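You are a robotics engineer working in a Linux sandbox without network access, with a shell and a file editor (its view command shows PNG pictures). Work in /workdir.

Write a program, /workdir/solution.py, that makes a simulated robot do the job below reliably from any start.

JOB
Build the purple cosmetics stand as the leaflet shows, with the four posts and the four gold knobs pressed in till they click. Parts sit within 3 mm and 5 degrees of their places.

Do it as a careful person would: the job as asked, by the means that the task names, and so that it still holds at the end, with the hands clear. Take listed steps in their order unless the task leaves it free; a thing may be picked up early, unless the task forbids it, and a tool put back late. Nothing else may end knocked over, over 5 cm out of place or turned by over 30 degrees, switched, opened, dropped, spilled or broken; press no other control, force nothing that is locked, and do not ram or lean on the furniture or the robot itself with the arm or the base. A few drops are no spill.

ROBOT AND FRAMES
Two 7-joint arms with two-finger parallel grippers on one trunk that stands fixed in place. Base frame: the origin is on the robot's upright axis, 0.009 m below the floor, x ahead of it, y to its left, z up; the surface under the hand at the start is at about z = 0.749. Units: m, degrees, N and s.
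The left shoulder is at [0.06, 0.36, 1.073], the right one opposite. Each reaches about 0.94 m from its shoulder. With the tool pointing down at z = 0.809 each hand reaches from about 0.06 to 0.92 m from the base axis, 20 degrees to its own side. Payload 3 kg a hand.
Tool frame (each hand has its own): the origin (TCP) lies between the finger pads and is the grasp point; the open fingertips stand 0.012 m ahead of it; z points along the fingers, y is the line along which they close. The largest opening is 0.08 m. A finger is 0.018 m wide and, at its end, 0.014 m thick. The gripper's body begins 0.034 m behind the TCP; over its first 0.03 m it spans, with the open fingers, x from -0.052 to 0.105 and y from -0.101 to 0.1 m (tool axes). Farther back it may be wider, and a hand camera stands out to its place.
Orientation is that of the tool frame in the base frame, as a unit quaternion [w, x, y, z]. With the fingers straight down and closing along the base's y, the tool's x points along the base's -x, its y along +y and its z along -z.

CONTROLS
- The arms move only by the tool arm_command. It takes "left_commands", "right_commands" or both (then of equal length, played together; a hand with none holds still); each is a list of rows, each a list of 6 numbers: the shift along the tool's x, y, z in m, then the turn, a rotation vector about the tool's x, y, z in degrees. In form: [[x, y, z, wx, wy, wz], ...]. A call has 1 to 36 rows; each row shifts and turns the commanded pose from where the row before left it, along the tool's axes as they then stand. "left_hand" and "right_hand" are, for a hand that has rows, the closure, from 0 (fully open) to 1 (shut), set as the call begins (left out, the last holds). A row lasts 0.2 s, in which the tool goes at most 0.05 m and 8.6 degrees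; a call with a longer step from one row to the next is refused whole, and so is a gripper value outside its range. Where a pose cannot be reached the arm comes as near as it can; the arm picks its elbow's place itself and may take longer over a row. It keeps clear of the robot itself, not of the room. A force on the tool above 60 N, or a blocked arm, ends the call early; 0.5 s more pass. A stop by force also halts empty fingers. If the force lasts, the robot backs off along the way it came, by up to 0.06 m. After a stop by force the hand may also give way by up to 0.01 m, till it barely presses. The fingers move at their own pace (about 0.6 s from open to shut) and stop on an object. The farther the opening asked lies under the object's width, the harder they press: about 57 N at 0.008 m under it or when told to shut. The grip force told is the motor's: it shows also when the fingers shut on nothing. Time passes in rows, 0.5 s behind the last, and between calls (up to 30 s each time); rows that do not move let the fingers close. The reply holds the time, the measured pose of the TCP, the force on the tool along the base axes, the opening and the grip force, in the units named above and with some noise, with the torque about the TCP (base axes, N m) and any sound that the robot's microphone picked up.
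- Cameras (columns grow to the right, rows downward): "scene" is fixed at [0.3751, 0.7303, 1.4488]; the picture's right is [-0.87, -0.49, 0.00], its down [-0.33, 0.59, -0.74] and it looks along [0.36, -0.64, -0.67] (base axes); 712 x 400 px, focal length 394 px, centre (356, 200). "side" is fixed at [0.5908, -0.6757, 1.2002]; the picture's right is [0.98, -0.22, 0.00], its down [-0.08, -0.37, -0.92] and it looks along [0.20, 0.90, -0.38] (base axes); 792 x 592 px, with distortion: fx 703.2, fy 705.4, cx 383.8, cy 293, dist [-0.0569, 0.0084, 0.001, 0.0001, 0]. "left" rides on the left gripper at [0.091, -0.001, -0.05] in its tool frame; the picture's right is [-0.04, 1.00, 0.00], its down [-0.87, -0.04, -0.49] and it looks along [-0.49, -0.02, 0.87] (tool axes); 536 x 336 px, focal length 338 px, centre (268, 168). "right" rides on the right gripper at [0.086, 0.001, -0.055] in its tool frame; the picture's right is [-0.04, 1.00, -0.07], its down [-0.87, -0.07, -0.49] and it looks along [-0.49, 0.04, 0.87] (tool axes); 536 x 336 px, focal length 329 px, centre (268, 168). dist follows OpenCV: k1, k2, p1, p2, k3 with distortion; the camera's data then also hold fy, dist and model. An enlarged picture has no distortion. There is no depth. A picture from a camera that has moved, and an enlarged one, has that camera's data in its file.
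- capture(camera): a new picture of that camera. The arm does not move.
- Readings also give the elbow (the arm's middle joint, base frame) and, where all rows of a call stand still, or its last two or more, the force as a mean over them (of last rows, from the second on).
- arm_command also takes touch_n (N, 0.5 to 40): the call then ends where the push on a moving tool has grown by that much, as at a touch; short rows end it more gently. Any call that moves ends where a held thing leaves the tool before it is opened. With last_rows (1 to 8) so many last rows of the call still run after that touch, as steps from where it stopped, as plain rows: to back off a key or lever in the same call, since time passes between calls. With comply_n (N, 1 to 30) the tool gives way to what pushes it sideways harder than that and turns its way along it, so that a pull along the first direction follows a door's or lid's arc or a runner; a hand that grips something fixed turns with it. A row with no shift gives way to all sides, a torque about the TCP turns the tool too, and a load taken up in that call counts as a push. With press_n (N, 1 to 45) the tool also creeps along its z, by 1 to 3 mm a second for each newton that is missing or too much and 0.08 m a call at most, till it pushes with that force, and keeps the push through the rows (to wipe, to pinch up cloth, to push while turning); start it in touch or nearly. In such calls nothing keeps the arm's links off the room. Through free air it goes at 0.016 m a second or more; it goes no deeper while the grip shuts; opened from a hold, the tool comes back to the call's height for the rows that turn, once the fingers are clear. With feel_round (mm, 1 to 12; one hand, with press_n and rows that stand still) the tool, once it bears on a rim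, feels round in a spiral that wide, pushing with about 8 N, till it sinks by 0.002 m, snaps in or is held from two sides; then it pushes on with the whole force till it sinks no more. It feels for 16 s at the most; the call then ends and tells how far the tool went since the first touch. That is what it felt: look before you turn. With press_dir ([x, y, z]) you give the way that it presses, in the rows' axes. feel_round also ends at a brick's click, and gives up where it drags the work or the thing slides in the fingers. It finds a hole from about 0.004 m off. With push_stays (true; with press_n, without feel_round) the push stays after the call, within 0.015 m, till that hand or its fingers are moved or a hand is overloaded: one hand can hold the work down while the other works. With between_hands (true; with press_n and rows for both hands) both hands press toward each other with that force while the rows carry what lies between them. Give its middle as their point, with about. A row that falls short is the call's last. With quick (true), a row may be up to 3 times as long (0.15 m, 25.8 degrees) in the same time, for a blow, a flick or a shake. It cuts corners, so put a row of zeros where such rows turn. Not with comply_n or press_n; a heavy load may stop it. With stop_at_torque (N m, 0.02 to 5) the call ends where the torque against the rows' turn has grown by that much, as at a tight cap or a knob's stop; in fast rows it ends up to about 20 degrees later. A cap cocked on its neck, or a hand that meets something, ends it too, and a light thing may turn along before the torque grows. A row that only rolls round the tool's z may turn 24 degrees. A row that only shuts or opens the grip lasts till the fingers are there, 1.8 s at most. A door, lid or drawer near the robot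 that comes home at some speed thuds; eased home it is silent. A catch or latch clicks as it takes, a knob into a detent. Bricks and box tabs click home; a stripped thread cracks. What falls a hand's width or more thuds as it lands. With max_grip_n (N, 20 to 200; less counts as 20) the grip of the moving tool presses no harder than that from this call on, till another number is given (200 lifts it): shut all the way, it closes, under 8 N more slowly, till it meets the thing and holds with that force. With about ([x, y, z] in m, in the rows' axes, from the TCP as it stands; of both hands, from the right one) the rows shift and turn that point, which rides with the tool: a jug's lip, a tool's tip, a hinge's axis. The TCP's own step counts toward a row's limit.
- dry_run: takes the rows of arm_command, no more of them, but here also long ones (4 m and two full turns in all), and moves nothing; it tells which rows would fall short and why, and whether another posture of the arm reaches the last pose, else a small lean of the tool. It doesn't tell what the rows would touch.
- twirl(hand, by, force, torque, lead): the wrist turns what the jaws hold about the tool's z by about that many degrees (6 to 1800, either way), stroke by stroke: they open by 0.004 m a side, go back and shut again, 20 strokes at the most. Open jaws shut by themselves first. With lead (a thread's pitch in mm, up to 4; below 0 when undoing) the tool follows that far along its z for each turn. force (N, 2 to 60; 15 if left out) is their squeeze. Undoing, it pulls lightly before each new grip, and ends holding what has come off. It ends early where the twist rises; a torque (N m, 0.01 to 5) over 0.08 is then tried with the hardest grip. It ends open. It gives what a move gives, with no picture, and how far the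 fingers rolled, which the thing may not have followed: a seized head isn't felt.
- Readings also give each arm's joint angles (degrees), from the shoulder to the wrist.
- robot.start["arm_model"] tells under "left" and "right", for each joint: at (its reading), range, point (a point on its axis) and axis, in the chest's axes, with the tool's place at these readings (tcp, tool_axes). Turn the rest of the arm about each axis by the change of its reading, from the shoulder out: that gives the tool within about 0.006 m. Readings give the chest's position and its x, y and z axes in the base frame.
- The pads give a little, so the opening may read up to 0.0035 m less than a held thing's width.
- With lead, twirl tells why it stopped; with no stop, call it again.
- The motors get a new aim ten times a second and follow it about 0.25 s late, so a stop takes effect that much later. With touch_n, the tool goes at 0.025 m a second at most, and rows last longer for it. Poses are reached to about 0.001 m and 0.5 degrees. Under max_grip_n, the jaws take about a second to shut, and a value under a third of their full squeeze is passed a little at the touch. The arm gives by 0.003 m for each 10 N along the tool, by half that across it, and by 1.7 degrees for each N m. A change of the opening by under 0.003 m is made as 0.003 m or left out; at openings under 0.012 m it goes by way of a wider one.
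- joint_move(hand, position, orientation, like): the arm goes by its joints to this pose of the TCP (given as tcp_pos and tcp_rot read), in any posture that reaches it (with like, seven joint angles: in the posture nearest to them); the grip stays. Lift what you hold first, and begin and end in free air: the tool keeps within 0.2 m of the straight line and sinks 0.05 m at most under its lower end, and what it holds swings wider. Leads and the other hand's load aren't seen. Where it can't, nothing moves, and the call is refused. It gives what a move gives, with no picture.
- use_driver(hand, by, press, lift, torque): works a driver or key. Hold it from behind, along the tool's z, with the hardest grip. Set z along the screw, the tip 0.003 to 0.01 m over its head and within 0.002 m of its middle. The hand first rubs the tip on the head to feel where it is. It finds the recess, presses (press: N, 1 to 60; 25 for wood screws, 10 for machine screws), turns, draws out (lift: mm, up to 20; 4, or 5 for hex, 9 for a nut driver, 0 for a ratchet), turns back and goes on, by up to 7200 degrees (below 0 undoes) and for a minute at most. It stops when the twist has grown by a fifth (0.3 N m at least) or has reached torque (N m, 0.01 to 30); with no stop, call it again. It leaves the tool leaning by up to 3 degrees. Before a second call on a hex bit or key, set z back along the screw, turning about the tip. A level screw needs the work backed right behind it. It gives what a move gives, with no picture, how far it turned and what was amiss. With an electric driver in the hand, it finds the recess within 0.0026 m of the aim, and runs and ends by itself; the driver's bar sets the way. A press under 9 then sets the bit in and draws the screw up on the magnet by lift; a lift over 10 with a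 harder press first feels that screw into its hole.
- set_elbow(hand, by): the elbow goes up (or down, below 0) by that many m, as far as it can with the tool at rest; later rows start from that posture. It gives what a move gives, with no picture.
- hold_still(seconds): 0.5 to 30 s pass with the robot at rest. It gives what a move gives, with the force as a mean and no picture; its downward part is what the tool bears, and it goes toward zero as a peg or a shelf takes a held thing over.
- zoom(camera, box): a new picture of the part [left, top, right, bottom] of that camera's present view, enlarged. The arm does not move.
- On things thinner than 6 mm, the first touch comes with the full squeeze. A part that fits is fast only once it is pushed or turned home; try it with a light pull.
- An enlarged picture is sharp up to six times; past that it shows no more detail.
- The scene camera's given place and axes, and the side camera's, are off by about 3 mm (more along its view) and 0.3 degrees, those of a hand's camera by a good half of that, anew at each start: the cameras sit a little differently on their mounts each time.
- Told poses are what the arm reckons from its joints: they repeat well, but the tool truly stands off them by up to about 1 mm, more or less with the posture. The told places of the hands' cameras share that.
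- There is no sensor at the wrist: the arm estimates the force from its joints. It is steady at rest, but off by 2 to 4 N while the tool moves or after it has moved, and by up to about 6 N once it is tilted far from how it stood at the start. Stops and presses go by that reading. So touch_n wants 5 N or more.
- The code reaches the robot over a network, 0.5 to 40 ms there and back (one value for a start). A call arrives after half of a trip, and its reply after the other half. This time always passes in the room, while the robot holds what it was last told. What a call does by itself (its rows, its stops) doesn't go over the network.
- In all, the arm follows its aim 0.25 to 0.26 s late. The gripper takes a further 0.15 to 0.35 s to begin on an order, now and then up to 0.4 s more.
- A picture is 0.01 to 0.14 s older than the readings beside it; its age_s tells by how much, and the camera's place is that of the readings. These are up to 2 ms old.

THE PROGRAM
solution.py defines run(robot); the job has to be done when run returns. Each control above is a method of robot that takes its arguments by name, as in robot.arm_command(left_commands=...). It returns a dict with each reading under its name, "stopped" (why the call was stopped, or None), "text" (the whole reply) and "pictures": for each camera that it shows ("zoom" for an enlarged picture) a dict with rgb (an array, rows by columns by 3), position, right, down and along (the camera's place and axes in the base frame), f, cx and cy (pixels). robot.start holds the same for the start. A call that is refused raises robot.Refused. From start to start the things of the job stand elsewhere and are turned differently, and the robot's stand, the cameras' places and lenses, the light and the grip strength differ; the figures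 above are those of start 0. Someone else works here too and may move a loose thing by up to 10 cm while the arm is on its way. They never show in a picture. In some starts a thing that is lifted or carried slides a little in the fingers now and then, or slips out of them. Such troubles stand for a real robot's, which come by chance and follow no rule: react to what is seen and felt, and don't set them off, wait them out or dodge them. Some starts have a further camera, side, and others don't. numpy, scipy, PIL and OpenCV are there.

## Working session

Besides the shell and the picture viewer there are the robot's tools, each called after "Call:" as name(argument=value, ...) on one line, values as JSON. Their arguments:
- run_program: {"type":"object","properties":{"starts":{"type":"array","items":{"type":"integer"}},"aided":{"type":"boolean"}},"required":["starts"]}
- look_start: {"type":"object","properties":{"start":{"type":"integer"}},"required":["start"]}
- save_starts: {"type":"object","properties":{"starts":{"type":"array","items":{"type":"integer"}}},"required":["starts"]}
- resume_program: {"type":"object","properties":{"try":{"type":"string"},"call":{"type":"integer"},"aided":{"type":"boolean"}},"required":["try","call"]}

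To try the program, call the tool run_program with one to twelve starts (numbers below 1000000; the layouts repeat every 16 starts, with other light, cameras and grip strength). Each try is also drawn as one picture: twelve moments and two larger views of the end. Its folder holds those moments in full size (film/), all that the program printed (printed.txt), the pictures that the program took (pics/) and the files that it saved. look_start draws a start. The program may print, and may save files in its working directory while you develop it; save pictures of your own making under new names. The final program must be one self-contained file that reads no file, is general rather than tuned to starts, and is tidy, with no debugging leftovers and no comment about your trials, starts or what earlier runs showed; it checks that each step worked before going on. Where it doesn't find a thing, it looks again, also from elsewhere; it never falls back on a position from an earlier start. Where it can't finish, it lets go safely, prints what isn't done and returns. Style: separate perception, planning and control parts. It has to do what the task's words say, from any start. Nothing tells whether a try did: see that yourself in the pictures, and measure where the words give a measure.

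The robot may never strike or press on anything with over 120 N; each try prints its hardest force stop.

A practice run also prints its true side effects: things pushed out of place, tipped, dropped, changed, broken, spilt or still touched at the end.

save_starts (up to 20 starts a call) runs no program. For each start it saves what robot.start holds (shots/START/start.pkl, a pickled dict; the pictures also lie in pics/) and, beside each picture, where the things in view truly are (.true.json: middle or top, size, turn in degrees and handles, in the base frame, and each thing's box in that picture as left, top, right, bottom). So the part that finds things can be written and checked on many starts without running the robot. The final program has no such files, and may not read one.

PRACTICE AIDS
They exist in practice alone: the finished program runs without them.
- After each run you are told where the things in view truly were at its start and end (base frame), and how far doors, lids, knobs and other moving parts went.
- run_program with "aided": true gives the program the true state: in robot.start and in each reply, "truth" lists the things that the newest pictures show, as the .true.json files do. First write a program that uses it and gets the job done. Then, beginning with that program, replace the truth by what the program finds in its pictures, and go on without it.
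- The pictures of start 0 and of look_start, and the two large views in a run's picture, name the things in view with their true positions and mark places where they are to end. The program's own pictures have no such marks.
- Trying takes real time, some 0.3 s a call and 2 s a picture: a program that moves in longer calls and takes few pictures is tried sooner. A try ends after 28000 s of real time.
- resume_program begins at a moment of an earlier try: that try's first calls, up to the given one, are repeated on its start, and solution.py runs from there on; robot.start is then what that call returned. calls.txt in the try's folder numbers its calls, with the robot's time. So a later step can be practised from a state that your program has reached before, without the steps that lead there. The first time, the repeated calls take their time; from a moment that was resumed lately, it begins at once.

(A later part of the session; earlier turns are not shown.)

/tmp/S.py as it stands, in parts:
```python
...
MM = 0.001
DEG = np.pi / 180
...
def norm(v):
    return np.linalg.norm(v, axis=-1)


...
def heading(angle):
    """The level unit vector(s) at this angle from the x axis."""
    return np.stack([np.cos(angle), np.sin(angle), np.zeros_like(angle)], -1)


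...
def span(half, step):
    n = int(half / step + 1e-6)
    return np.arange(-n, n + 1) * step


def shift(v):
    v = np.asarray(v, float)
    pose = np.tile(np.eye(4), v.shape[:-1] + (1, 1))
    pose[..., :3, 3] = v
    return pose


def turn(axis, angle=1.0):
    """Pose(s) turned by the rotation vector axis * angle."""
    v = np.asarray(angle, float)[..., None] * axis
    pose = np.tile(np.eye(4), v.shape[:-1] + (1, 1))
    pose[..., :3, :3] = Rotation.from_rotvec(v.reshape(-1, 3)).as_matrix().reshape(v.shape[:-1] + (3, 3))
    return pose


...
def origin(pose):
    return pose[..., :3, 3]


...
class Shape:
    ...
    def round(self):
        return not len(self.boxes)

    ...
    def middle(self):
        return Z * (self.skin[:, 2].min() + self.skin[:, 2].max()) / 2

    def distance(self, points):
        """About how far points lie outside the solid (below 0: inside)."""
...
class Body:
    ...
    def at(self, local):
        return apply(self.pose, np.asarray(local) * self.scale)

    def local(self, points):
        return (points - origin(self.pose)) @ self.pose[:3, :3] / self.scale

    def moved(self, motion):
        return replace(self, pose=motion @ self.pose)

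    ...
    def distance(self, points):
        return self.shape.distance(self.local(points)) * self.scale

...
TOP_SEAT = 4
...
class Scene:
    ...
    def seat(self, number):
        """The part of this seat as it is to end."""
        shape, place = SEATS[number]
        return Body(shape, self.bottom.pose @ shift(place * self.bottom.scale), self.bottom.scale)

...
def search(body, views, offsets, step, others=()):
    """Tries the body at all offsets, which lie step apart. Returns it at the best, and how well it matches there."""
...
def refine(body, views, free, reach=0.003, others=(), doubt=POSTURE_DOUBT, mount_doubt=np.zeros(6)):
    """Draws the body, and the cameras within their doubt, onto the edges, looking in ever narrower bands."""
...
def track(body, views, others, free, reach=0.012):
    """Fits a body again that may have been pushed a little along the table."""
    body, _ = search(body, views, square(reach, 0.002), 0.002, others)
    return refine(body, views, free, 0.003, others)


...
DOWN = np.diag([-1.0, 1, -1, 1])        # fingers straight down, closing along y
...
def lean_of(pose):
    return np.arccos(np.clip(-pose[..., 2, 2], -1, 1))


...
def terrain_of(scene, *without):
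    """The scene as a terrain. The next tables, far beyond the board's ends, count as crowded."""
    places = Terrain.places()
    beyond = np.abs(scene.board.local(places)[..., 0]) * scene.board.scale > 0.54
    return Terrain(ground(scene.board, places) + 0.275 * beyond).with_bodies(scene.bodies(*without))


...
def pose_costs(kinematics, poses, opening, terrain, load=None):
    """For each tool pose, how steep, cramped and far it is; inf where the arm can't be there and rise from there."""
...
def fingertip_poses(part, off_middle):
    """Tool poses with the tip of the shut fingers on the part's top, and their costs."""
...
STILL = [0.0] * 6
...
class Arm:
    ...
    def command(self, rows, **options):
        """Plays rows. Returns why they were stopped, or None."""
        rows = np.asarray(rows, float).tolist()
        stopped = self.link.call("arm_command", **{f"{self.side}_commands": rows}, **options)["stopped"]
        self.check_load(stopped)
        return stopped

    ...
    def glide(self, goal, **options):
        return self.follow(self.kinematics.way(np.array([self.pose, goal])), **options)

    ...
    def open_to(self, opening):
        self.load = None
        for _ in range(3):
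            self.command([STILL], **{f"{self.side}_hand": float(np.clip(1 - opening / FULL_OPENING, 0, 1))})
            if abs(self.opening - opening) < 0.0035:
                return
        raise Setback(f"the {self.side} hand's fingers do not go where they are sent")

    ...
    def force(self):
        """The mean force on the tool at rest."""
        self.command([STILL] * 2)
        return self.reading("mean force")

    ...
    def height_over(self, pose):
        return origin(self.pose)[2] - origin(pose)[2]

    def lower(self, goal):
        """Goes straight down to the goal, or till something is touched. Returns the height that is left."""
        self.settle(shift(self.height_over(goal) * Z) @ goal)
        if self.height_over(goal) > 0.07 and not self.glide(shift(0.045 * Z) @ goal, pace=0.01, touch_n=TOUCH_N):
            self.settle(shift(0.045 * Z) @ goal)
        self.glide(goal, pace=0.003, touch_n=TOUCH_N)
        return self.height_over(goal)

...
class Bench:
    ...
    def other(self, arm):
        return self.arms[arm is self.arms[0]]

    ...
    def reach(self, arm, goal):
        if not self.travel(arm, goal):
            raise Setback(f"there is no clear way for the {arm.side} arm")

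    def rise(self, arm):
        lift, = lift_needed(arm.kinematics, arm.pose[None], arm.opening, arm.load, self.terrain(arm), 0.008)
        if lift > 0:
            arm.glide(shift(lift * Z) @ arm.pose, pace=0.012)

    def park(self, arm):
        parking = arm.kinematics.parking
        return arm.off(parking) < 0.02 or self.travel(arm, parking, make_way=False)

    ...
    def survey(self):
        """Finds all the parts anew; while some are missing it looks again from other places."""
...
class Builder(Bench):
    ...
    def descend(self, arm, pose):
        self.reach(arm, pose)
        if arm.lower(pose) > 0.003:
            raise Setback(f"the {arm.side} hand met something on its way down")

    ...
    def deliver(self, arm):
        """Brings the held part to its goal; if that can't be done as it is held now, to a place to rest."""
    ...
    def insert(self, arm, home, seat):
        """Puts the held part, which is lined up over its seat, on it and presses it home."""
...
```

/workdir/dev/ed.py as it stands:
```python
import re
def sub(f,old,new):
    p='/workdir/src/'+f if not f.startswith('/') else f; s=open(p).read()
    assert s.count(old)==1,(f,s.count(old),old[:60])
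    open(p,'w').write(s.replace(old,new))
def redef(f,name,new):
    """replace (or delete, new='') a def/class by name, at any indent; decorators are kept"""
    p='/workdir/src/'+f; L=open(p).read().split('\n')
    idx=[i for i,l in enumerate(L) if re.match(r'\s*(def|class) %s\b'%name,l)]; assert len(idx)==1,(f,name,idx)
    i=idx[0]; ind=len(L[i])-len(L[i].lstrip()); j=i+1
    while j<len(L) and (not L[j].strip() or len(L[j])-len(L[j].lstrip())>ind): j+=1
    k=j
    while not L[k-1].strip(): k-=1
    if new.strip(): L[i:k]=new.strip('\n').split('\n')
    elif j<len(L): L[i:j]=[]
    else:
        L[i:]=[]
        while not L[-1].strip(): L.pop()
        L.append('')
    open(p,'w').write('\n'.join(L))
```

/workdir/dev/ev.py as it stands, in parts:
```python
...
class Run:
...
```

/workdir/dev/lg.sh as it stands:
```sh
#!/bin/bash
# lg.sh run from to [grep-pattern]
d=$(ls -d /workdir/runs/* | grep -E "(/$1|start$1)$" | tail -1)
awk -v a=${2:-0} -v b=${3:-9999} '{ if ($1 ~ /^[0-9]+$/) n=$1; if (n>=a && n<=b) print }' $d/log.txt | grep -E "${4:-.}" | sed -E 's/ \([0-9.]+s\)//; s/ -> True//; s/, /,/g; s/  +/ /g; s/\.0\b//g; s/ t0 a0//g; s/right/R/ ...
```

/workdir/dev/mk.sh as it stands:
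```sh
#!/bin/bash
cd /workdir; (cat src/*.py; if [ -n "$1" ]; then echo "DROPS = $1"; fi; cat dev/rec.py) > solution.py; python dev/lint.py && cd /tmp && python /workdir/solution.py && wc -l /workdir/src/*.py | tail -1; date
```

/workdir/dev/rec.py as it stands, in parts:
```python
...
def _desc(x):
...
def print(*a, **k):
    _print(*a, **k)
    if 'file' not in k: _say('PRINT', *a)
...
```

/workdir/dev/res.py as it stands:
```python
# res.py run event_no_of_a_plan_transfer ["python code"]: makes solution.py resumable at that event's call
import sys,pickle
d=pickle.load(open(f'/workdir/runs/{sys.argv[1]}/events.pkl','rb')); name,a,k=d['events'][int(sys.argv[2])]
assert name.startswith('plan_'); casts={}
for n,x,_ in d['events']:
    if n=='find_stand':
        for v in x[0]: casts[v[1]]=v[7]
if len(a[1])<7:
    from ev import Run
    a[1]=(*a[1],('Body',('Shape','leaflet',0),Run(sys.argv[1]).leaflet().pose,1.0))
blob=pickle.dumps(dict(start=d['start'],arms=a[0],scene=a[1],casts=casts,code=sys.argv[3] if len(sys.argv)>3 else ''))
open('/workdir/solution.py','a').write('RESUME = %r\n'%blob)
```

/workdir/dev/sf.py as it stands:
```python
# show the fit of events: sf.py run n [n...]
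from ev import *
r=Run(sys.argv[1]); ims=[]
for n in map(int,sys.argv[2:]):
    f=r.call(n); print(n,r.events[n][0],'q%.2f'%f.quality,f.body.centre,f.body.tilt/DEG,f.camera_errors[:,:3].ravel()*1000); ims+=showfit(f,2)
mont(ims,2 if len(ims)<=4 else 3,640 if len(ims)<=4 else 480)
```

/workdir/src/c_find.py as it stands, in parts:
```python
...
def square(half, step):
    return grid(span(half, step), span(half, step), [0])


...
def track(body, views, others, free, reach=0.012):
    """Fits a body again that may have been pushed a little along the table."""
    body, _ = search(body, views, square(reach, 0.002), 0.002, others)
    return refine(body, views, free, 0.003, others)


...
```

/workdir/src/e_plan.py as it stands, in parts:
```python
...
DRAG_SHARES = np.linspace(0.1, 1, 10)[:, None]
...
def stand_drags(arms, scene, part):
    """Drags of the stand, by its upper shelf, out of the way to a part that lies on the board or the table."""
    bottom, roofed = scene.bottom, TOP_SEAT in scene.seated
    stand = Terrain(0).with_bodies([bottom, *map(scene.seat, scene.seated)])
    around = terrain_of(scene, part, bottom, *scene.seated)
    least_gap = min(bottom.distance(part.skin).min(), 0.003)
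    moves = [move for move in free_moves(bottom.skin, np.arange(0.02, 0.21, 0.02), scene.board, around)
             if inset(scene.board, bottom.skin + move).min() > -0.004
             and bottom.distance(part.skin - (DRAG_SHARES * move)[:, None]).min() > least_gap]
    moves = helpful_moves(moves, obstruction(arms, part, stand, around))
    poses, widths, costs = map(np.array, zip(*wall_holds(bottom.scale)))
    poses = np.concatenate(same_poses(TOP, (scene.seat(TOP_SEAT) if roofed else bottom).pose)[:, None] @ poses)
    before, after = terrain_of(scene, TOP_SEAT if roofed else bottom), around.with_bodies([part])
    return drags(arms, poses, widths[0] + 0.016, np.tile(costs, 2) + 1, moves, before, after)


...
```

View /tmp/m.png

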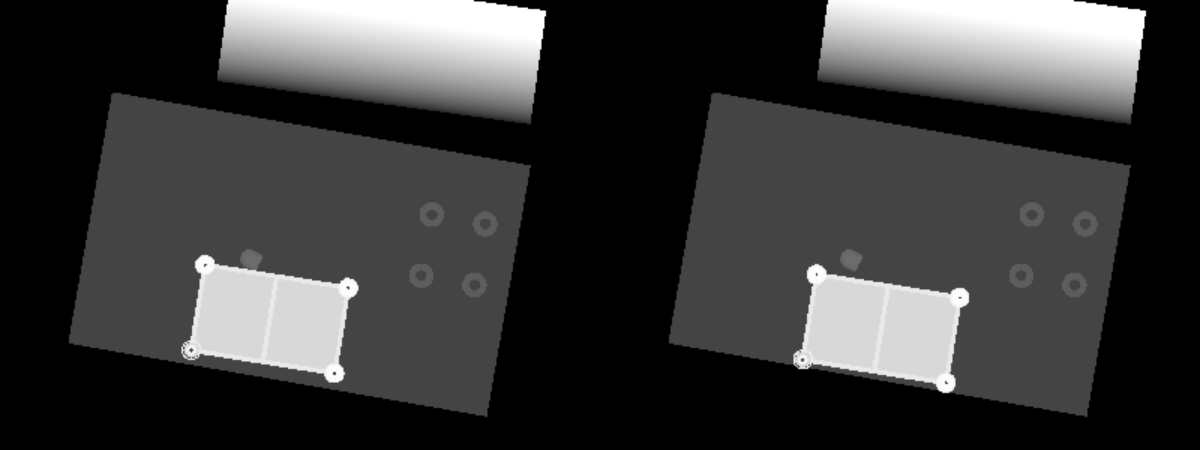

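```bash
cd /workdir/dev; python - <<'E'
from ed import *
sub('e_plan.py','''    least_gap = min(bottom.distance(part.skin).min(), 0.003)
''','''    core = part.centre + np.outer(span(part.shape.middle[2] - 0.008, 0.005), part.axis)
''')
sub('e_plan.py','bottom.distance(part.skin - (DRAG_SHARES * move)[:, None]).min() > least_gap]','bottom.distance(core - (DRAG_SHARES * move)[:, None]).min() > 0.004]')
sub('e_plan.py','''out of the way to a part that lies on the board or the table."""''','''out of the way to a part that lies beside it; it may brush that part."""''')
E
python dropsim.py 31 32 k; cd ..; W=230 dev/lg.sh 037_start3206 172 215 'lower|feel|PRINT|fit_in_hand|insert|refine|arm_command|track' | head -40; echo; W=230 dev/lg.sh 037_start3206 436 490 'PRINT|fit_in_hand|insert|refine|heard|track|press_home|find_stand' | head -30; echo;  W=230 dev/lg.sh 037_start3207 340 357 'PRINT|fit_in_hand|insert|refine|heard|track'; echo; W=260 dev/lg.sh 037_start3201 255 261 .
```

```text
31 k ok 84s t90 gap0 board[-62, -17] r0.72 nudgeS/l0/200mm Rk*:5.3/l15 Lk:1.8/l30
 174 402.7 #40 track bottom shelf@[718.9,-24.7,764.9] t0 a118.2 -> Fit(q0.64 n[111,505] bottom shelf@[718.7,-23.7,765.3] t0 a118.2)
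 174 402.7 #41 fit_in_hand post@[723.7,86.6,912.4] t0.4 a37.3 P[724,86.3,964.1] l14.7 y58.1 -> Fit(q0.84 n[190,133] post@[723.7,85.4,912] t0.1 a9)
 176 407.8 lower R P[723.9,88.6,922.1] l14.8 y58.2 -> 0.0002
 178 407.8 #42 track bottom shelf@[718.7,-23.7,764.9] t0 a118.2 -> Fit(q0.58 n[114,596] bottom shelf@[718.4,-25.9,764.9] t0 a118.2)
 178 407.8 #43 fit_in_hand post@[723.8,87.5,870.2] t0.4 a-179.8 P[723.7,88.3,922.3] l15 y58.2 -> Fit(q0.58 n[186,137] post@[723.6,87.7,871.2] t0.3 a-163.2)
 178 407.8 insert R P[723.7,86.2,891.8] l14.7 y58.1 3
 183 415.6 . arm_command R [0.7239,0.0862,0.9088] F [-0.4,0.6,0.3] w 0.0113 50.6 {'stopped': 'stopped in row 9 (R hand): the force on the tool changed by as muc'}
 183 415.6 lower R P[723.7,86.2,891.8] l14.7 y58.1 -> 0.0170
 184 417 . arm_command R [0.7242,0.0863,0.9088] F [-0.1,0.1,1.6] w 0.0113 50.1 {'stopped': 'stopped in row 4 (R hand): the force on the tool changed by as muc'}
 184 417 lower R P[723.7,86.2,891.8] l14.7 y58.1 -> 0.0170
 185 434.1 . arm_command R [0.7239,0.0914,0.9083] F [-0.69,0.62,7.63] w 0.0112 50 {'the R tool went since the first touch': [-0.0003,0.0051,-0.0003]}
 185 434.1 feel_for_hole R -> None
 185 434.1 PRINT Setback: the post does not go onto its seat.
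 195 462.1 #45 track board@[764.6,-23.8,741.4] t0 a-87.8 -> Fit(q0.81 n[208,208,148,195] board@[764.3,-23.6,741.4] t0 a-87.8)
 200 478.6 #48 track bottom shelf@[719.4,-29.4,764.9] t0 a117.7 -> Fit(q0.73 n[159,117] bottom shelf@[719.7,-29.3,765.1] t0 a117.8)
 200 478.6 #49 fit_in_hand post@[814.9,-88.3,913.1] t0.3 a85.3 P[814.9,-87.1,964.5] l14.4 y57.8 -> Fit(q0.86 n[190,119] post@[814.3,-89.6,913.1] t1.8 a66.4)
 202 483.8 lower R P[814.8,-86.5,921.3] l16.2 y57.7 -> 0.0001
 204 483.8 #50 track bottom shelf@[719.7,-29.3,764.9] t0 a117.8 -> Fit(q0.69 n[158,131] bottom shelf@[719.6,-29.1,765.1] t0 a117.8)
 204 483.8 #51 fit_in_hand post@[814.8,-87.5,870] t0.1 a-117.3 P[814.7,-86.6,921.4] l16.3 y57.7 -> Fit(q0.87 n[188,134] post@[814.6,-87.1,870.3] t0.3 a53.3)
 204 483.8 insert R P[814.7,-87,892] l16.6 y57.7 2
 209 491.1 lower R P[814.7,-87,892] l16.6 y57.7 -> 0.0009
 210 492.2 . arm_command R [0.8154,-0.0868,0.8928] F [-1.36,0.52,6.68] w 0.0112 49.5 
 211 493.4 . arm_command R [0.8151,-0.0867,0.8927] F [-0.89,0.42,10.12] w 0.0112 50.2 
 212 494.5 . arm_command R [0.8152,-0.0869,0.8916] F [-3.73,-0.45,14.82] w 0.0112 50 {'heard': 'snap'}
 213 495.4 . arm_command R [0.8153,-0.087,0.8916] F [-2,1.4,2.7] w 0.0112 49.5 

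 453 898.1 #98 track top shelf@[720.5,-30.3,889.7] t0 a118.1 -> Fit(q0.68 n[50,14,90] top shelf@[722.5,-28.2,889.9] t0 a118.1)
 453 898.1 #99 refine Fit(q0.39 n[198,5,166] knob@[727.2,81.7,921.5] t0.2 a150.3) off [-0.4 -1.6 2.9] scale 1.0232
 453 898.1 PRINT Setback: the knob does not look seated.
 463 921.7 #101 track board@[764.3,-23.6,741.4] t0 a-87.8 -> Fit(q0.83 n[251,257,196,177] board@[764.3,-24,741.4] t0 a-87.8)
 463 921.7 #100 find_stand -> Scene(bottom shelf@[720.2,-29.8,764.9] t0 a117.5 seated[0,1,2,3,4,5,6,7,8] home[0,1,2,3,4,5,6,7]
 463 921.7 press_home 8
 483 951.1 . arm_command L [0.725,0.0771,0.9441] F [7.29,13.12,47.22] w 0 38.2 {'heard': 'snap'}
 488 959 #102 track top shelf@[720.2,-29.8,889.7] t0 a117.5 -> Fit(q0.51 n[50,110] top shelf@[714.6,-39.6,889.6] t0 a117.5)
 488 959 #103 refine Fit(q0.63 n[168,167] knob@[721,73.8,920] t0.1 a157.5) off [0.1 1.9 1.8] scale 1.0232
 488 959 PRINT Setback: the knob does not look seated.

 341 696.9 #75 track top shelf@[706.7,-259.7,891.8] t0 a150.9 -> Fit(q0.54 n[211,102] top shelf@[706.5,-260,891.9] t0 a150.7)
 341 696.9 #76 fit_in_hand knob@[652.8,-165.2,942.1] t0.1 a-18.7 P[653.9,-167.2,945.1] l14.5 y-74.4 -> Fit(q0.49 n[110,77] knob@[653.1,-165.4,942.1] t0.1 a98.2)
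 341 696.9 insert L P[653,-167.5,922.8] l14.4 y-74.4 8
 352 714.5 . arm_command L [0.6522,-0.1667,0.9249] F [-3.57,1.59,26.03] w 0.0211 32.5 {'heard': 'snap'}
 357 718.3 #77 track top shelf@[706.5,-260,891.8] t0 a150.7 -> Fit(q0.56 n[152,78] top shelf@[706.7,-261,891.9] t0 a151.3)
 357 718.3 #78 refine Fit(q0.65 n[188,167] knob@[651.4,-164.4,921.8] t0.5 a-19.2) off [-0.1 2.8 2. ] scale 0.9978
 357 718.3 PRINT Setback: the knob does not look seated.

 255 523.9 lower R P[783.7,-279.9,774.4] l30.8 y94.9 -> 0.0006
 256 526 . arm_command R [0.7846,-0.2798,0.7751] F [-0.97,0.61,1.63] w 0.022 19.3 
 257 527.1 . arm_command R [0.7846,-0.2797,0.7751] F [-0.96,0.44,1.57] w 0.0215 63.9 
 258 528.6 deliver R
 259 533.3 travel R P[695.3,-299.9,767.5] l30 y120
 259 533.3 line_up R
 261 536.6 . arm_command L [0.58,-0.0473,1.0268] F [-0.6,-0.6,0.4] w 0.0202 0 OOR
 261 536.6 PRINT Setback: the L hand did not get where it was sent.
```

```bash
cd /workdir/dev; python sf.py 037_start3206 40 42 102; grep -h "261  536.6" ../runs/037_start3201/log.txt | head -1;  W=200 ./lg.sh 037_start3206 0 174 'track bottom|refine|find_stand' 
```

```text
40 track q0.64 [ 0.7187 -0.0237  0.7653] 0.0 [-0.3255 -0.4826 -0.2475 -0.2364 -0.5554 -0.3293]
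42 track q0.58 [ 0.7184 -0.0259  0.7649] 0.0 [ 0.2173  0.0911  0.0197  0.2029 -0.0599  0.1493]
102 track q0.51 [ 0.7146 -0.0396  0.8896] 0.0 [-0.0609  0.1081  0.0082 -0.0164  0.1963  0.0201]
 261  536.6        . arm_command left [0.58, -0.0473, 1.0268] F [-0.6, -0.6, 0.4] w 0.0202 0.0  {'left hand out of reach, approached as far as the arm can': 'row 11 (row 11: the arm would meet the other arm; short by 0.01 m and '}
 31 89.9 #1 refine Fit(q0.76 n[317,390,256,319,296,357,360,336,363,346,335,347] bottom shelf@[779.2,-3.7,765] t0 a88.1) off [ 0.3 0.2 -0.1] scale 1.0232
 40 115.3 #3 find_stand -> Scene(bottom shelf@[779.2,-4,764.9] t0 a88.1 seated[] home[]
 59 196.8 #14 track bottom shelf@[779.2,-4,764.9] t0 a88.1 -> Fit(q0.79 n[297] bottom shelf@[779.8,-4.7,764.9] t0 a88.1)
 88 257.9 #17 find_stand -> Scene(bottom shelf@[719.2,-25.3,764.9] t0 a118.3 seated[] home[]
 103 294.1 #24 track bottom shelf@[719.2,-25.3,764.9] t0 a118.3 -> Fit(q0.63 n[173,605] bottom shelf@[718.4,-24.1,765.2] t0 a118.3)
 110 303.1 #26 track bottom shelf@[718.4,-24.1,764.9] t0 a118.3 -> Fit(q0.74 n[185,180] bottom shelf@[718.3,-24.1,765.1] t0 a118.4)
 123 317.7 #28 track bottom shelf@[718.3,-24.1,764.9] t0 a118.4 -> Fit(q0.73 n[151,135] bottom shelf@[718.1,-23.9,765.2] t0 a118.3)
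 123 317.7 #29 refine Fit(q0.86 n[233,179] post@[622.3,33.4,841] t0.1 a138) off [-0.1 -0. 0.1] scale 1.0232
 138 342.9 #32 track bottom shelf@[718.1,-23.9,764.9] t0 a118.3 -> Fit(q0.73 n[211,103] bottom shelf@[719,-25,765.1] t0 a118.3)
 144 350 #34 track bottom shelf@[719,-25,764.9] t0 a118.3 -> Fit(q0.75 n[230,114] bottom shelf@[718.9,-25.2,765] t0 a118.3)
 158 366.2 #36 track bottom shelf@[718.9,-25.2,764.9] t0 a118.3 -> Fit(q0.80 n[186,101] bottom shelf@[718.9,-24.7,765.1] t0 a118.2)
 158 366.2 #37 refine Fit(q0.89 n[228,175] post@[713.8,-136.5,841.3] t0.1 a153.3) off [-0.1 -0.3 0.5] scale 1.0232
 174 402.7 #40 track bottom shelf@[718.9,-24.7,764.9] t0 a118.2 -> Fit(q0.64 n[111,505] bottom shelf@[718.7,-23.7,765.3] t0 a118.2)
```

View /tmp/m.png

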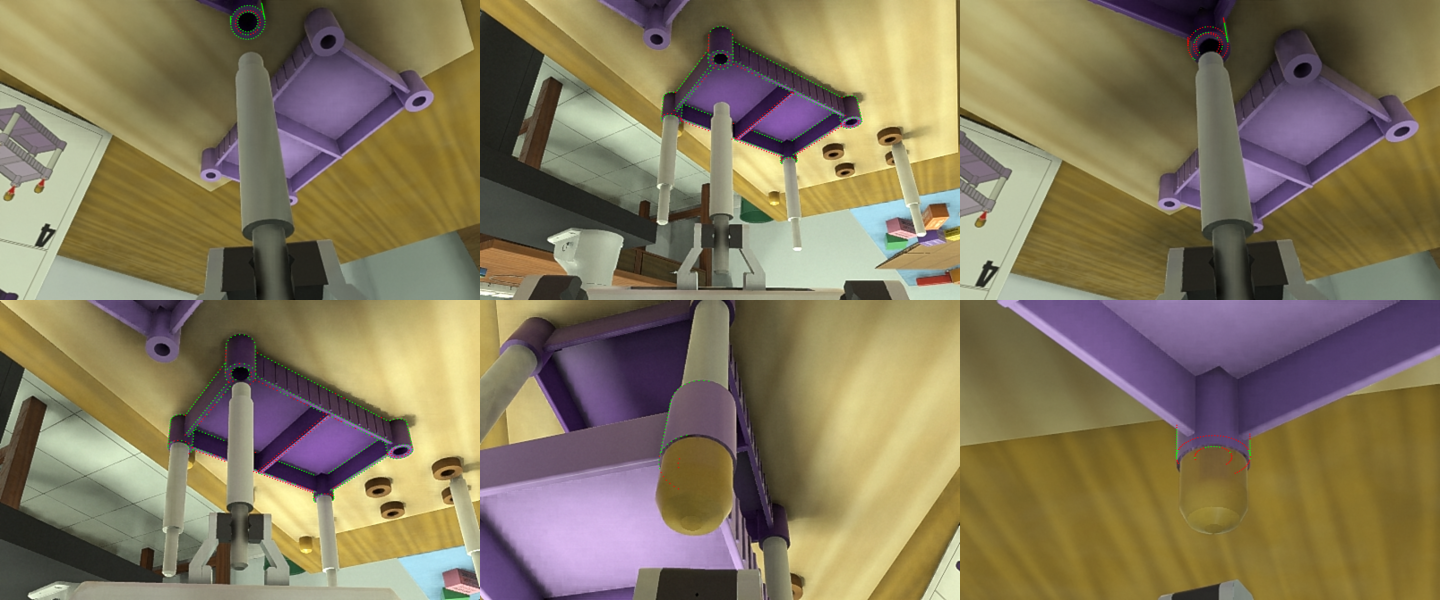

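```bash
cd /workdir/dev; cat > /tmp/t8.py <<'E'
import sys,time; sys.path.insert(0,'/workdir/dev')
from ev import *
N=0
for d in sorted(glob.glob('/workdir/runs/03[67]*'))[int(sys.argv[1])::2]:
    r=Run(os.path.basename(d))
    for n,e in enumerate(r.events):
        if e[0]!='track' or e[2]: continue
        body,views,others,free=r[n]; a=track(body,views,others,free); b=refine(body,views,free,0.003,others); N+=1
        P=np.concatenate([x.local for x in a.edges]); dd=norm(a.body.at(P)-b.body.at(P)).mean()
        if dd>0.0007 and b.quality>a.quality-0.08: print(os.path.basename(d),n,body.shape.name,'searched q%.2f unmoved q%.2f d%.1f'%(a.quality,b.quality,dd*1000),[len(x.local) for x in a.edges],flush=True)
        r.pics.clear()
print(N)
E
(timeout 570 python /tmp/t8.py 0 > /tmp/a0 & timeout 570 python /tmp/t8.py 1 > /tmp/a1; wait); cat /tmp/a0 /tmp/a1
```

```text
036_start1609 70 top shelf searched q0.57 unmoved q0.66 d3.0 [135, 82]
036_start1613 25 bottom shelf searched q0.64 unmoved q0.68 d1.6 [86, 236]
037_start3203 113 top shelf searched q0.78 unmoved q0.74 d0.9 [107, 84]
037_start3207 77 top shelf searched q0.56 unmoved q0.62 d0.8 [152, 78]
423
037_start3204 48 bottom shelf searched q0.55 unmoved q0.69 d1.8 [121, 142]
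037_start3206 42 bottom shelf searched q0.58 unmoved q0.63 d2.1 [114, 596]
037_start3206 102 top shelf searched q0.51 unmoved q0.44 d6.2 [50, 110]
037_start3208 55 bottom shelf searched q0.55 unmoved q0.76 d1.5 [115, 180]
037_start3210 14 bottom shelf searched q0.60 unmoved q0.72 d1.3 [105, 224]
037_start3210 45 top shelf searched q0.24 unmoved q0.37 d6.1 [311]
385
```

```bash
cd /workdir/dev; python - <<'E'
from ed import *
sub('c_find.py','''    body, _ = search(body, views, square(reach, 0.002), 0.002, others)
    return refine(body, views, free, 0.003, others)
''','''    pushed, _ = search(body, views, square(reach, 0.002), 0.002, others)
    return max((refine(guess, views, free, 0.003, others) for guess in (body, pushed)), key=lambda fit: fit.quality)
''')
E
cat > traytest.py <<'E'
def setup(b, trials, seed):
    g = np.random.default_rng(seed); left = [trials]; deliver = b.deliver; globals()['PATIENCE'] = 22 * trials
    def dropping(arm):
        if b.transfer.goal.seat is None or not left[0]: return deliver(arm)
        left[0] -= 1; tray = b.scene.seat(TOP_SEAT)
        for _ in range(200):
            p = tray.at(np.array([g.choice([-76, -18, 18, 76]), g.choice([-38, 38]), 45]) * MM)
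            pose = turn(heading(g.uniform(0, 7)), g.uniform(30, 45) * DEG) @ turn(Z, g.uniform(0, 7)) @ DOWN
            pose = shift(p - arm.load.moved(pose).centre) @ pose
            if arm.load.moved(pose).tilt > 35 * DEG and pose_costs(arm.kinematics, pose[None], 0.04, terrain_of(b.scene), arm.load)[0] < 2: break
        b.descend(arm, pose); print('TEST DROP', (tray.local(p) * 1000).round(), _N[0])
        arm.command([STILL] * 3, **{arm.side + '_hand': 0.5}); arm.load = None; b.in_doubt = True
        for a in b.arms: a.kinematics.shunned.clear()
    b.deliver = dropping
    attempt = b.attempt; fails = [0]
    def counting(action, *a):
        ok = attempt(action, *a); fails[0] += not ok
        if fails[0] > 7: raise SystemExit
        return ok
    b.attempt = counting
E
cd ..; dev/mk.sh && (cd dev; python res.py 037_start3209 90 "$(cat traytest.py; echo 'setup(b,6,1)')")
```

```text
  2401 total
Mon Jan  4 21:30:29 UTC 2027
```

Call:
resume_program(try="037_start3209", call=389)

```text
start 3209: the program ran to its end; ended at 2749 s after 567 calls; force stops 0; side effects: none; picture: runs/041_start3209/film.png
truly, at the start (base frame, m): bottom shelf middle [0.621, -0.102, 0.775], turned -4.0 degrees; top shelf middle [0.662, 0.211, 0.775], turned 143.0 degrees; stand post middle [0.692, -0.24, 0.836], turned 58.0 degrees; stand post middle [0.8, -0.235, 0.836], turned -25.0 degrees; stand post middle [0.695, -0.32, 0.836], turned -125.0 degrees; stand post middle [0.797, -0.308, 0.836], turned -89.0 degrees; post knob middle [0.632, -0.343, 0.771], turned 78.0 degrees; post knob middle [0.547, -0.216, 0.771], turned -129.0 degrees; post knob middle [0.586, -0.25, 0.771], turned 50.0 degrees; post knob middle [0.824, -0.326, 0.771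], turned 162.0 degrees; stand board middle [0.724, -0.065, 0.758], turned -92.0 degrees
truly, at the end (base frame, m): bottom shelf middle [0.847, -0.093, 0.775], turned -12.0 degrees; top shelf middle [0.846, -0.093, 0.902], turned 168.0 degrees; stand post middle [0.931, -0.17, 0.852], turned 64.0 degrees; stand post middle [0.954, -0.056, 0.852], turned -34.0 degrees; stand post middle [0.763, -0.016, 0.852], turned -98.0 degrees; stand post middle [0.739, -0.13, 0.852], turned -80.0 degrees; post knob middle [0.763, -0.016, 0.932], turned 51.0 degrees; post knob middle [0.931, -0.17, 0.932], turned 175.0 degrees; post knob middle [0.789, -0.088, 0.902], turned -111.0 degrees; post knob middle [0.739, -0.13, 0.932], turned -115.0 degrees; perfume box middle [0.707, -0.788, 0.762], turned -115.0 degrees; hair oil box middle [0.819, -0.752, 0.761], turned -69.0 degrees
TEST DROP [-18. -38.  45.] 47
TEST DROP [76. 38. 45.] 171
Setback: no hand can take a knob as it lies.
Setback: no hand can take a knob as it lies.
Setback: no hand can take a knob as it lies.
Setback: no hand can take a knob as it lies.
Setback: no hand can take a knob as it lies.
Setback: no hand can take a knob as it lies.
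Setback: no hand can take a knob as it lies.
Setback: no hand can take a knob as it lies.
```

```bash
cd /workdir; W=190 dev/lg.sh 041_start3209 0 600 ' drag |fetch|PRINT|fit_closely|set_down|find_stand' | sed -E 's/ board@[^>]*>/ >/' | head -64
```

```text
 2 770.3 drag Drag(R op0 P[746,-54.9,927.2] l0 y75 by [-29,-27,0])
 26 831.6 #5 find_stand -> Scene(bottom shelf@[671.3,-82.5,775.7] t0 a174.5 seated[0,1,2,3,4,5,6,8] home[0,1,2,3,4,5,6,8]
 30 845.4 #9 fit_closely knob@[720.5,-82.2,902.4] t0 a167.9 > Fit(q0.79 n[234,262] knob@[720.7,-80.8,902.6] t0.3 a-163.9)
 30 845.4 fetch Transfer(c0.49 L knob@[720.7,-80.8,902.6] t0.3 a-163.9 hold[0,0,16] pitch15 op39 grasp P[720.7,-80.8,906.1] l15.1 y-51.5 goal [774,-34,919] seat 7)
 47 887.4 PRINT TEST DROP [-18. -38. 45.] 47
 58 912.2 #12 find_stand -> Scene(bottom shelf@[671.5,-82.1,775.7] t0 a174.7 seated[0,1,2,3,4,5,6,8] home[0,1,2,3,4,5,6,8]
 63 928.7 #16 fit_closely knob@[691.1,-42.5,903.2] t0 a5.6 > Fit(q0.71 n[244,209] knob@[693.2,-39.2,901.1] t86.7 a75.4)
 63 928.7 drag Drag(R op0 P[698.8,-45.6,926.4] l15 y75 by [19,-35,0])
 86 989.4 #22 find_stand -> Scene(bottom shelf@[667,-102.6,775.7] t0 a173.3 seated[0,1,2,3,4,5,6,8] home[0,1,2,3,4,5,6,8]
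 91 1006.4 #26 fit_closely knob@[477.8,432.6,780.5] t0 a121.4 > Fit(q0.47 n[264,166] knob@[451.6,406.1,757.9] t113.3 a-93.7)
 96 1024.2 #27 fit_closely knob@[477.8,432.6,780.5] t0 a121.4 > Fit(q0.20 n[243,240,224,181] knob@[476,435.6,794.5] t45.3 a-8.8)
 100 1039.6 #28 fit_closely knob@[696.6,-63.1,901.4] t0 a156.6 > Fit(q0.77 n[264,216] knob@[696.7,-63,901.9] t89.6 a73.2)
 100 1039.6 drag Drag(R op0 P[701.2,-72.8,925.2] l0 y75 by [9,-39,0])
 125 1102.2 #34 find_stand -> Scene(bottom shelf@[674.1,-134.1,775.7] t0 a168.2 seated[0,1,2,3,4,5,6,8] home[0,1,2,3,4,5,6,8]
 129 1115.7 #38 fit_closely knob@[708.5,-99.1,900.2] t0 a24.8 > Fit(q0.76 n[272,195] knob@[707,-97.7,901.8] t89.6 a69.7)
 129 1115.7 drag Drag(R op0 P[711.3,-107.4,925.1] l0 y75 by [9,-39,0])
 151 1174.8 #44 find_stand -> Scene(bottom shelf@[676.5,-141.8,775.7] t0 a168.2 seated[0,1,2,3,4,5,6,8] home[0,1,2,3,4,5,6,8]
 155 1189.2 #48 fit_closely knob@[707.1,-128,903] t0 a-71.9 > Fit(q0.77 n[215,236] knob@[708.4,-126.2,902.9] t0.3 a170.3)
 155 1189.2 fetch Transfer(c1.87 R knob@[708.4,-126.2,902.9] t0.3 a170.3 hold[6,0,16] pitch15 op30 grasp P[712.4,-130.6,906.4] l14.8 y-47.2 goal [784,-105,919] seat 7)
 171 1223.6 PRINT TEST DROP [76. 38. 45.] 171
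 182 1247.4 #51 find_stand -> Scene(bottom shelf@[676.2,-141.6,775.7] t0 a168.2 seated[0,1,2,3,4,5,6,8] home[0,1,2,3,4,5,6,8]
 186 1261.4 #55 fit_closely knob@[590,-156.2,905.3] t0 a161.6 > Fit(q0.82 n[281,262] knob@[588.9,-158.2,901.8] t88 a-179.1)
 186 1261.4 drag Drag(L op0 P[594.8,-156.7,927.1] l15 y-165 by [39,9,0])
 206 1324 #61 find_stand -> Scene(bottom shelf@[711.8,-132,775.7] t0 a168.6 seated[0,1,2,3,4,5,6,8] home[0,1,2,3,4,5,6,8]
 210 1339.9 #65 fit_closely knob@[631.2,-150.1,901.5] t0 a40 > Fit(q0.45 n[242,197] knob@[628.5,-147.6,904.9] t49.4 a-94.5)
 216 1358.8 #66 fit_closely knob@[631.2,-150.1,901.5] t0 a40 > Fit(q0.79 n[158,164,286,263] knob@[625.8,-148.9,902] t89 a-179.3)
 216 1358.8 drag Drag(L op0 P[635,-147.4,927.2] l15 y-165 by [39,9,0])
 240 1430.4 #72 find_stand -> Scene(bottom shelf@[710.5,-130.4,775.7] t0 a168.4 seated[0,1,2,3,4,5,6,8] home[0,1,2,3,4,5,6,8]
 244 1468.5 #76 fit_closely knob@[1134.3,339.1,768] t0 a75 > Fit(q0.23 n[285,243] knob@[1117.7,318.8,754.4] t151.6 a176.5)
 247 1473.4 #77 fit_closely knob@[1134.3,339.1,768] t0 a75 > Fit(q0.29 n[274,243,2,274] knob@[1132.6,350.3,758.7] t146.6 a-167.7)
 251 1489.9 #78 fit_closely knob@[619.2,-175.9,900.3] t0 a-107.7 > Fit(q0.74 n[311,145] knob@[622.7,-150.4,902.7] t113.7 a-175)
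 251 1489.9 drag Drag(R op0 P[629.5,-149.8,930.1] l0 y30 by [39,9,0])
 277 1563.4 #84 find_stand -> Scene(bottom shelf@[710.9,-131.8,775.7] t0 a168.3 seated[0,1,2,3,4,5,6,8] home[0,1,2,3,4,5,6,8]
 281 1604.6 #88 fit_closely knob@[631.4,-146.2,904.2] t0 a-16.2 > Fit(q0.54 n[228,219] knob@[631.9,-148.8,901.3] t8.5 a-144.8)
 287 1624 #89 fit_closely knob@[631.4,-146.2,904.2] t0 a-16.2 > Fit(q0.78 n[192,201,277,262] knob@[628.4,-149.1,902.1] t89.4 a-175.4)
 287 1624 drag Drag(R op0 P[632.7,-148.8,925.3] l0 y60 by [39,9,0])
 309 1684.4 #95 find_stand -> Scene(bottom shelf@[747.3,-123.8,775.7] t0 a168.5 seated[0,1,2,3,4,5,6,8] home[0,1,2,3,4,5,6,8]
 313 1724.2 #99 fit_closely knob@[819.4,-220,754.4] t0 a112.2 > Fit(q0.70 n[54,81] knob@[809.1,-230.4,754.8] t128.8 a22.6)
 317 1737.8 #100 fit_closely knob@[668.1,-139,904.1] t0 a10.7 > Fit(q0.78 n[260,194] knob@[665.1,-141.4,902] t89.8 a-175.1)
 317 1737.8 drag Drag(R op0 P[669.3,-141,925.3] l0 y-0 by [39,9,0])
 339 1790.2 #106 find_stand -> Scene(bottom shelf@[780.7,-117.3,775.7] t0 a168.9 seated[0,1,2,3,4,5,6,8] home[0,1,2,3,4,5,6,8]
 343 1831.6 #110 fit_closely knob@[703.1,-133,903.6] t0 a75.8 > Fit(q0.54 n[242,217] knob@[703.4,-134.2,900.8] t8.4 a-155.6)
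 348 1849.5 #111 fit_closely knob@[703.1,-133,903.6] t0 a75.8 > Fit(q0.78 n[213,201,274,273] knob@[700,-134.7,901.9] t89.7 a-174.5)
 348 1849.5 drag Drag(R op0 P[707.6,-132.3,925.2] l0 y30 by [35,19,0])
 370 1910 #117 find_stand -> Scene(bottom shelf@[813.9,-101,775.7] t0 a168.2 seated[0,1,2,3,4,5,6,8] home[0,1,2,3,4,5,6,8]
 374 1950.2 #121 fit_closely knob@[737.6,-116.8,902.3] t0 a164.6 > Fit(q0.40 n[212,244] knob@[739,-116.8,894.7] t173.4 a5.1)
 378 1964 #122 fit_closely knob@[737.6,-116.8,902.3] t0 a164.6 > Fit(q0.77 n[168,222,209,263] knob@[734.4,-118,901.4] t89.8 a-174.5)
 378 1964 drag Drag(R op0 P[740.6,-114.1,924.7] l0 y60 by [20,4,0])
 398 2016.9 #128 find_stand -> Scene(bottom shelf@[831,-98.1,775.7] t0 a168.3 seated[0,1,2,3,4,5,6,8] home[0,1,2,3,4,5,6,8]
 403 2056.2 #132 fit_closely knob@[948.6,-137.1,773.6] t0 a-157.7 > Fit(q0.74 n[43,78] knob@[937.8,-134.1,764.4] t116.6 a170.6)
 407 2068.3 #133 fit_closely knob@[917.3,464,778.3] t0 a-33 > Fit(q0.23 n[205,199] knob@[913.6,456.8,763.2] t52.5 a117.9)
 410 2075.4 #134 fit_closely knob@[955.3,-160,768] t0 a127.7 > Fit(q0.50 n[186,58] knob@[959.5,-155.8,763.4] t115.6 a170.3)
 414 2086.4 #135 fit_closely knob@[955.3,-160,768] t0 a127.7 > Fit(q0.53 n[83,61,193,148] knob@[966.6,-158.8,764.3] t89.9 a-48.4)
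 418 2100.5 #136 find_stand -> Scene(bottom shelf@[830.8,-97.8,775.7] t0 a168.3 seated[0,1,2,3,4,5,6,8] home[0,1,2,3,4,5,6,8]
 422 2140.1 #140 fit_closely knob@[754.1,-114.2,901.2] t0 a-141.1 > Fit(q0.51 n[218,212] knob@[755.3,-114.2,899.8] t8.4 a-154.3)
 427 2153 #141 fit_closely knob@[754.1,-114.2,901.2] t0 a-141.1 > Fit(q0.74 n[215,205,175,107] knob@[751.5,-114.9,901.7] t89.9 a-174.7)
 427 2153 drag Drag(R op0 P[755.6,-114.5,925] l0 y60 by [20,4,0])
 449 2210.7 #147 find_stand -> Scene(bottom shelf@[848.1,-95.2,775.7] t0 a168.1 seated[0,1,2,3,4,5,6,8] home[0,1,2,3,4,5,6,8]
 453 2249.9 #151 fit_closely knob@[774.3,-109.5,901.5] t0 a135.7 > Fit(q0.43 n[212,242] knob@[773,-109.6,905.5] t6.5 a144)
 457 2260.9 #152 fit_closely knob@[774.3,-109.5,901.5] t0 a135.7 > Fit(q0.72 n[199,226,208,141] knob@[769.8,-110,901.8] t89.9 a-174.8)
 457 2260.9 drag Drag(R op0 P[778.8,-106.8,927.1] l15 y30 by [20,4,0])
 482 2319.3 #158 find_stand -> Scene(bottom shelf@[846.6,-94.7,775.7] t0 a168.4 seated[0,1,2,3,4,5,6,8] home[0,1,2,3,4,5,6,8]
 488 2362.8 #162 fit_closely knob@[788.4,-110.3,903.1] t0 a-166.8 > Fit(q0.77 n[213,232] knob@[789,-108.5,904.4] t0.4 a150.8)
 488 2362.8 drag Drag(R op36 P[788.6,-109.2,910.4] l7.5 y60 by [1,20,0])
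```

```bash
cd /workdir; W=190 dev/lg.sh 041_start3209 287 300 '.' | head; cat > /tmp/x1.py <<'E'
def rub(b, move, depth, back=0):
    part = b.scene.loose[0]; poses, plain = fingertip_poses(part, True); T = terrain_of(b.scene, part); arm = b.arms[1]
    costs = pose_costs(arm.kinematics, poses, 0, T) * 0.3 + plain + 3*lean_of(poses); pose = poses[costs.argmin()]
    tray = b.scene.seat(TOP_SEAT); before = tray.local(part.centre)
    arm.open_to(0); b.park(b.other(arm)); b.reach(arm, pose); up = shift(2*MM*Z) @ pose; arm.lower(up); f0 = arm.force(); z0 = arm.height_over(pose)
    arm.glide(shift(-4*MM*Z) @ arm.pose); f1 = arm.force() - f0; z1 = arm.height_over(pose); pressed = 4*MM - (z0 - z1)
    arm.glide(shift((pressed - depth)*Z) @ arm.pose); f2 = arm.force() - f0; z2 = arm.height_over(pose); out = []
    for _ in range(3):
        arm.glide(shift(move/3) @ arm.pose, pace=0.003); out.append('%s z%.1f' % ((arm.force()-f0).round(1), 1000*arm.height_over(pose)))
    arm.glide(shift(0.01*Z) @ arm.pose, pace=0.002); b.rise(arm)
    print('rub', move, depth, 'off', ((origin(pose)-part.centre)*1000).round(), 'z %.1f %.1f %.1f pressed %.1f' % (z0*1000, z1*1000, z2*1000, pressed*1000), f1, f2, *out)
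    b.confirmed = []; b.in_doubt = True; b.survey(); new = b.scene.loose[0]; t2 = b.scene.seat(TOP_SEAT)
    print('   stand', ((t2.centre - tray.centre)*1000).round(1), 'knob', ((t2.local(new.centre) - before)*1000).round(1), _desc(new))
_B.append(b)
rub(b, np.array([0.015,0.001,0]), 0.0005)
rub(b, np.array([0.012,0.001,0]), 0.001)
rub(b, np.array([-0.003,0.04,0]), 0.001)
raise SystemExit
E
grep "plan_transfer" runs/041_start3209/log.txt | awk '$1==287' | head -1 | cut -c1-80; wc -l runs/041_start3209/calls.txt;  dev/mk.sh && (cd dev; python res.py 041_start3209 90 "$(cat /tmp/x1.py)")
```

```text
 287 1624 #89 fit_closely knob@[631.4,-146.2,904.2] t0 a-16.2 board@[724,-66.1,751.8] t0 a-92.3 -> Fit(q0.78 n[192,201,277,262] knob@[628.4,-149.1,902.1] t89.4 a-175.4)
 287 1624 -> knob@[628.4,-149.1,902.1] t89.4 a-175.4
 287 1624 #90 plan_transfer knob@[628.4,-149.1,902.1] t89.4 a-175.4 -> None
 287 1624 #92 plan_transfer knob@[628.4,-149.1,902.1] t89.4 a-175.4 -> None
 287 1624 #91 plan_relay knob@[628.4,-149.1,902.1] t89.4 a-175.4 -> None
 287 1624 #93 plan_drag knob@[628.4,-149.1,902.1] t89.4 a-175.4 -> Drag(R op0 P[632.7,-148.8,925.3] l0 y60 by [39,9,0])
 287 1624 drag Drag(R op0 P[632.7,-148.8,925.3] l0 y60 by [39,9,0])
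 289 1639 travel R P[632.7,-148.8,985.3] l0 y60
 290 1639 #94 track knob@[628.4,-149.1,902.1] t89.4 a-175.4 -> Fit(q0.76 n[122] knob@[627.9,-149.3,902.1] t89.4 a-175.1)
 291 1645.4 travel L P[480.1,559.9,1122.8] l0 y-0
 287 1624.0  #90 plan_transfer knob@[628.4, -149.1, 902.1] t89.4 a-175.4 -> None
956 runs/041_start3209/calls.txt
  2401 total
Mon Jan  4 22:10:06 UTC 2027
```

Call:
resume_program(try="041_start3209", call=676)

```text
start 3209: the program ran to its end; ended at 1975 s after 144 calls; force stops 0; side effects: none; picture: runs/042_start3209/film.png
truly, at the start (base frame, m): bottom shelf middle [0.621, -0.102, 0.775], turned -4.0 degrees; top shelf middle [0.662, 0.211, 0.775], turned 143.0 degrees; stand post middle [0.692, -0.24, 0.836], turned 58.0 degrees; stand post middle [0.8, -0.235, 0.836], turned -25.0 degrees; stand post middle [0.695, -0.32, 0.836], turned -125.0 degrees; stand post middle [0.797, -0.308, 0.836], turned -89.0 degrees; post knob middle [0.632, -0.343, 0.771], turned 78.0 degrees; post knob middle [0.547, -0.216, 0.771], turned -129.0 degrees; post knob middle [0.586, -0.25, 0.771], turned 50.0 degrees; post knob middle [0.824, -0.326, 0.771], turned 162.0 degrees; stand board middle [0.724, -0.065, 0.758], turned -92.0 degrees
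truly, at the end (base frame, m): bottom shelf middle [0.698, -0.128, 0.775], turned -14.0 degrees; top shelf middle [0.699, -0.129, 0.902], turned 166.0 degrees; stand post middle [0.779, -0.208, 0.852], turned 62.0 degrees; stand post middle [0.807, -0.095, 0.852], turned -36.0 degrees; stand post middle [0.618, -0.048, 0.852], turned -101.0 degrees; stand post middle [0.59, -0.161, 0.852], turned -83.0 degrees; post knob middle [0.618, -0.048, 0.932], turned 49.0 degrees; post knob middle [0.779, -0.208, 0.932], turned 172.0 degrees; post knob middle [0.619, -0.131, 0.901], turned -89.0 degrees; post knob middle [0.59, -0.161, 0.932], turned -118.0 degrees; stand board middle [0.724, -0.065, 0.758], turned -92.0 degrees
rub [0.015 0.001 0.   ] 0.0005 off [ 4.  0. 23.] z 2.0 -1.4 -1.4 pressed 0.6 [ 0.6  -0.34  2.45] [ 0.71 -0.32  2.65] [ 0.7 -0.3  2. ] z-1.5 [ 0.6 -0.9 -0.5] z-2.2 [-0.2 -0.4  0.1] z-2.3
   stand [-18.5  -7.9  -0. ] knob [-3.3 -2.1 -0.6] knob@[614.0, -156.9, 901.5] t89.9 a-175.8
rub [0.012 0.001 0.   ] 0.001 off [ 4.  0. 23.] z 2.1 0.1 0.1 pressed 2.0 [-0.26 -0.06  2.95] [-0.26 -0.03  2.48] [-0.4  0.7  2.1] z0.0 [-1.8  1.6  2.3] z-0.2 [-2.6  1.9  2.3] z-0.2
   stand [ 9.1  0.9 -0. ] knob [ 0.7 -0.4  0.6] knob@[622.6, -156.0, 902.1] t89.3 a-175.8
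rub [-0.003  0.04   0.   ] 0.001 off [ 4.  0. 23.] z 2.1 -0.6 -0.6 pressed 1.3 [-0.37 -0.46  2.43] [-0.38 -0.41  2.43] [0.4 0.3 3.8] z-0.5 [ 0.1 -0.7  1.7] z-0.9 [ 0.6  0.8 -1.1] z-1.9
   stand [-2.7  7.2 -0. ] knob [  3.1 -11.9  -0.1] knob@[618.9, -130.9, 902.0] t89.9 a-179.4
```

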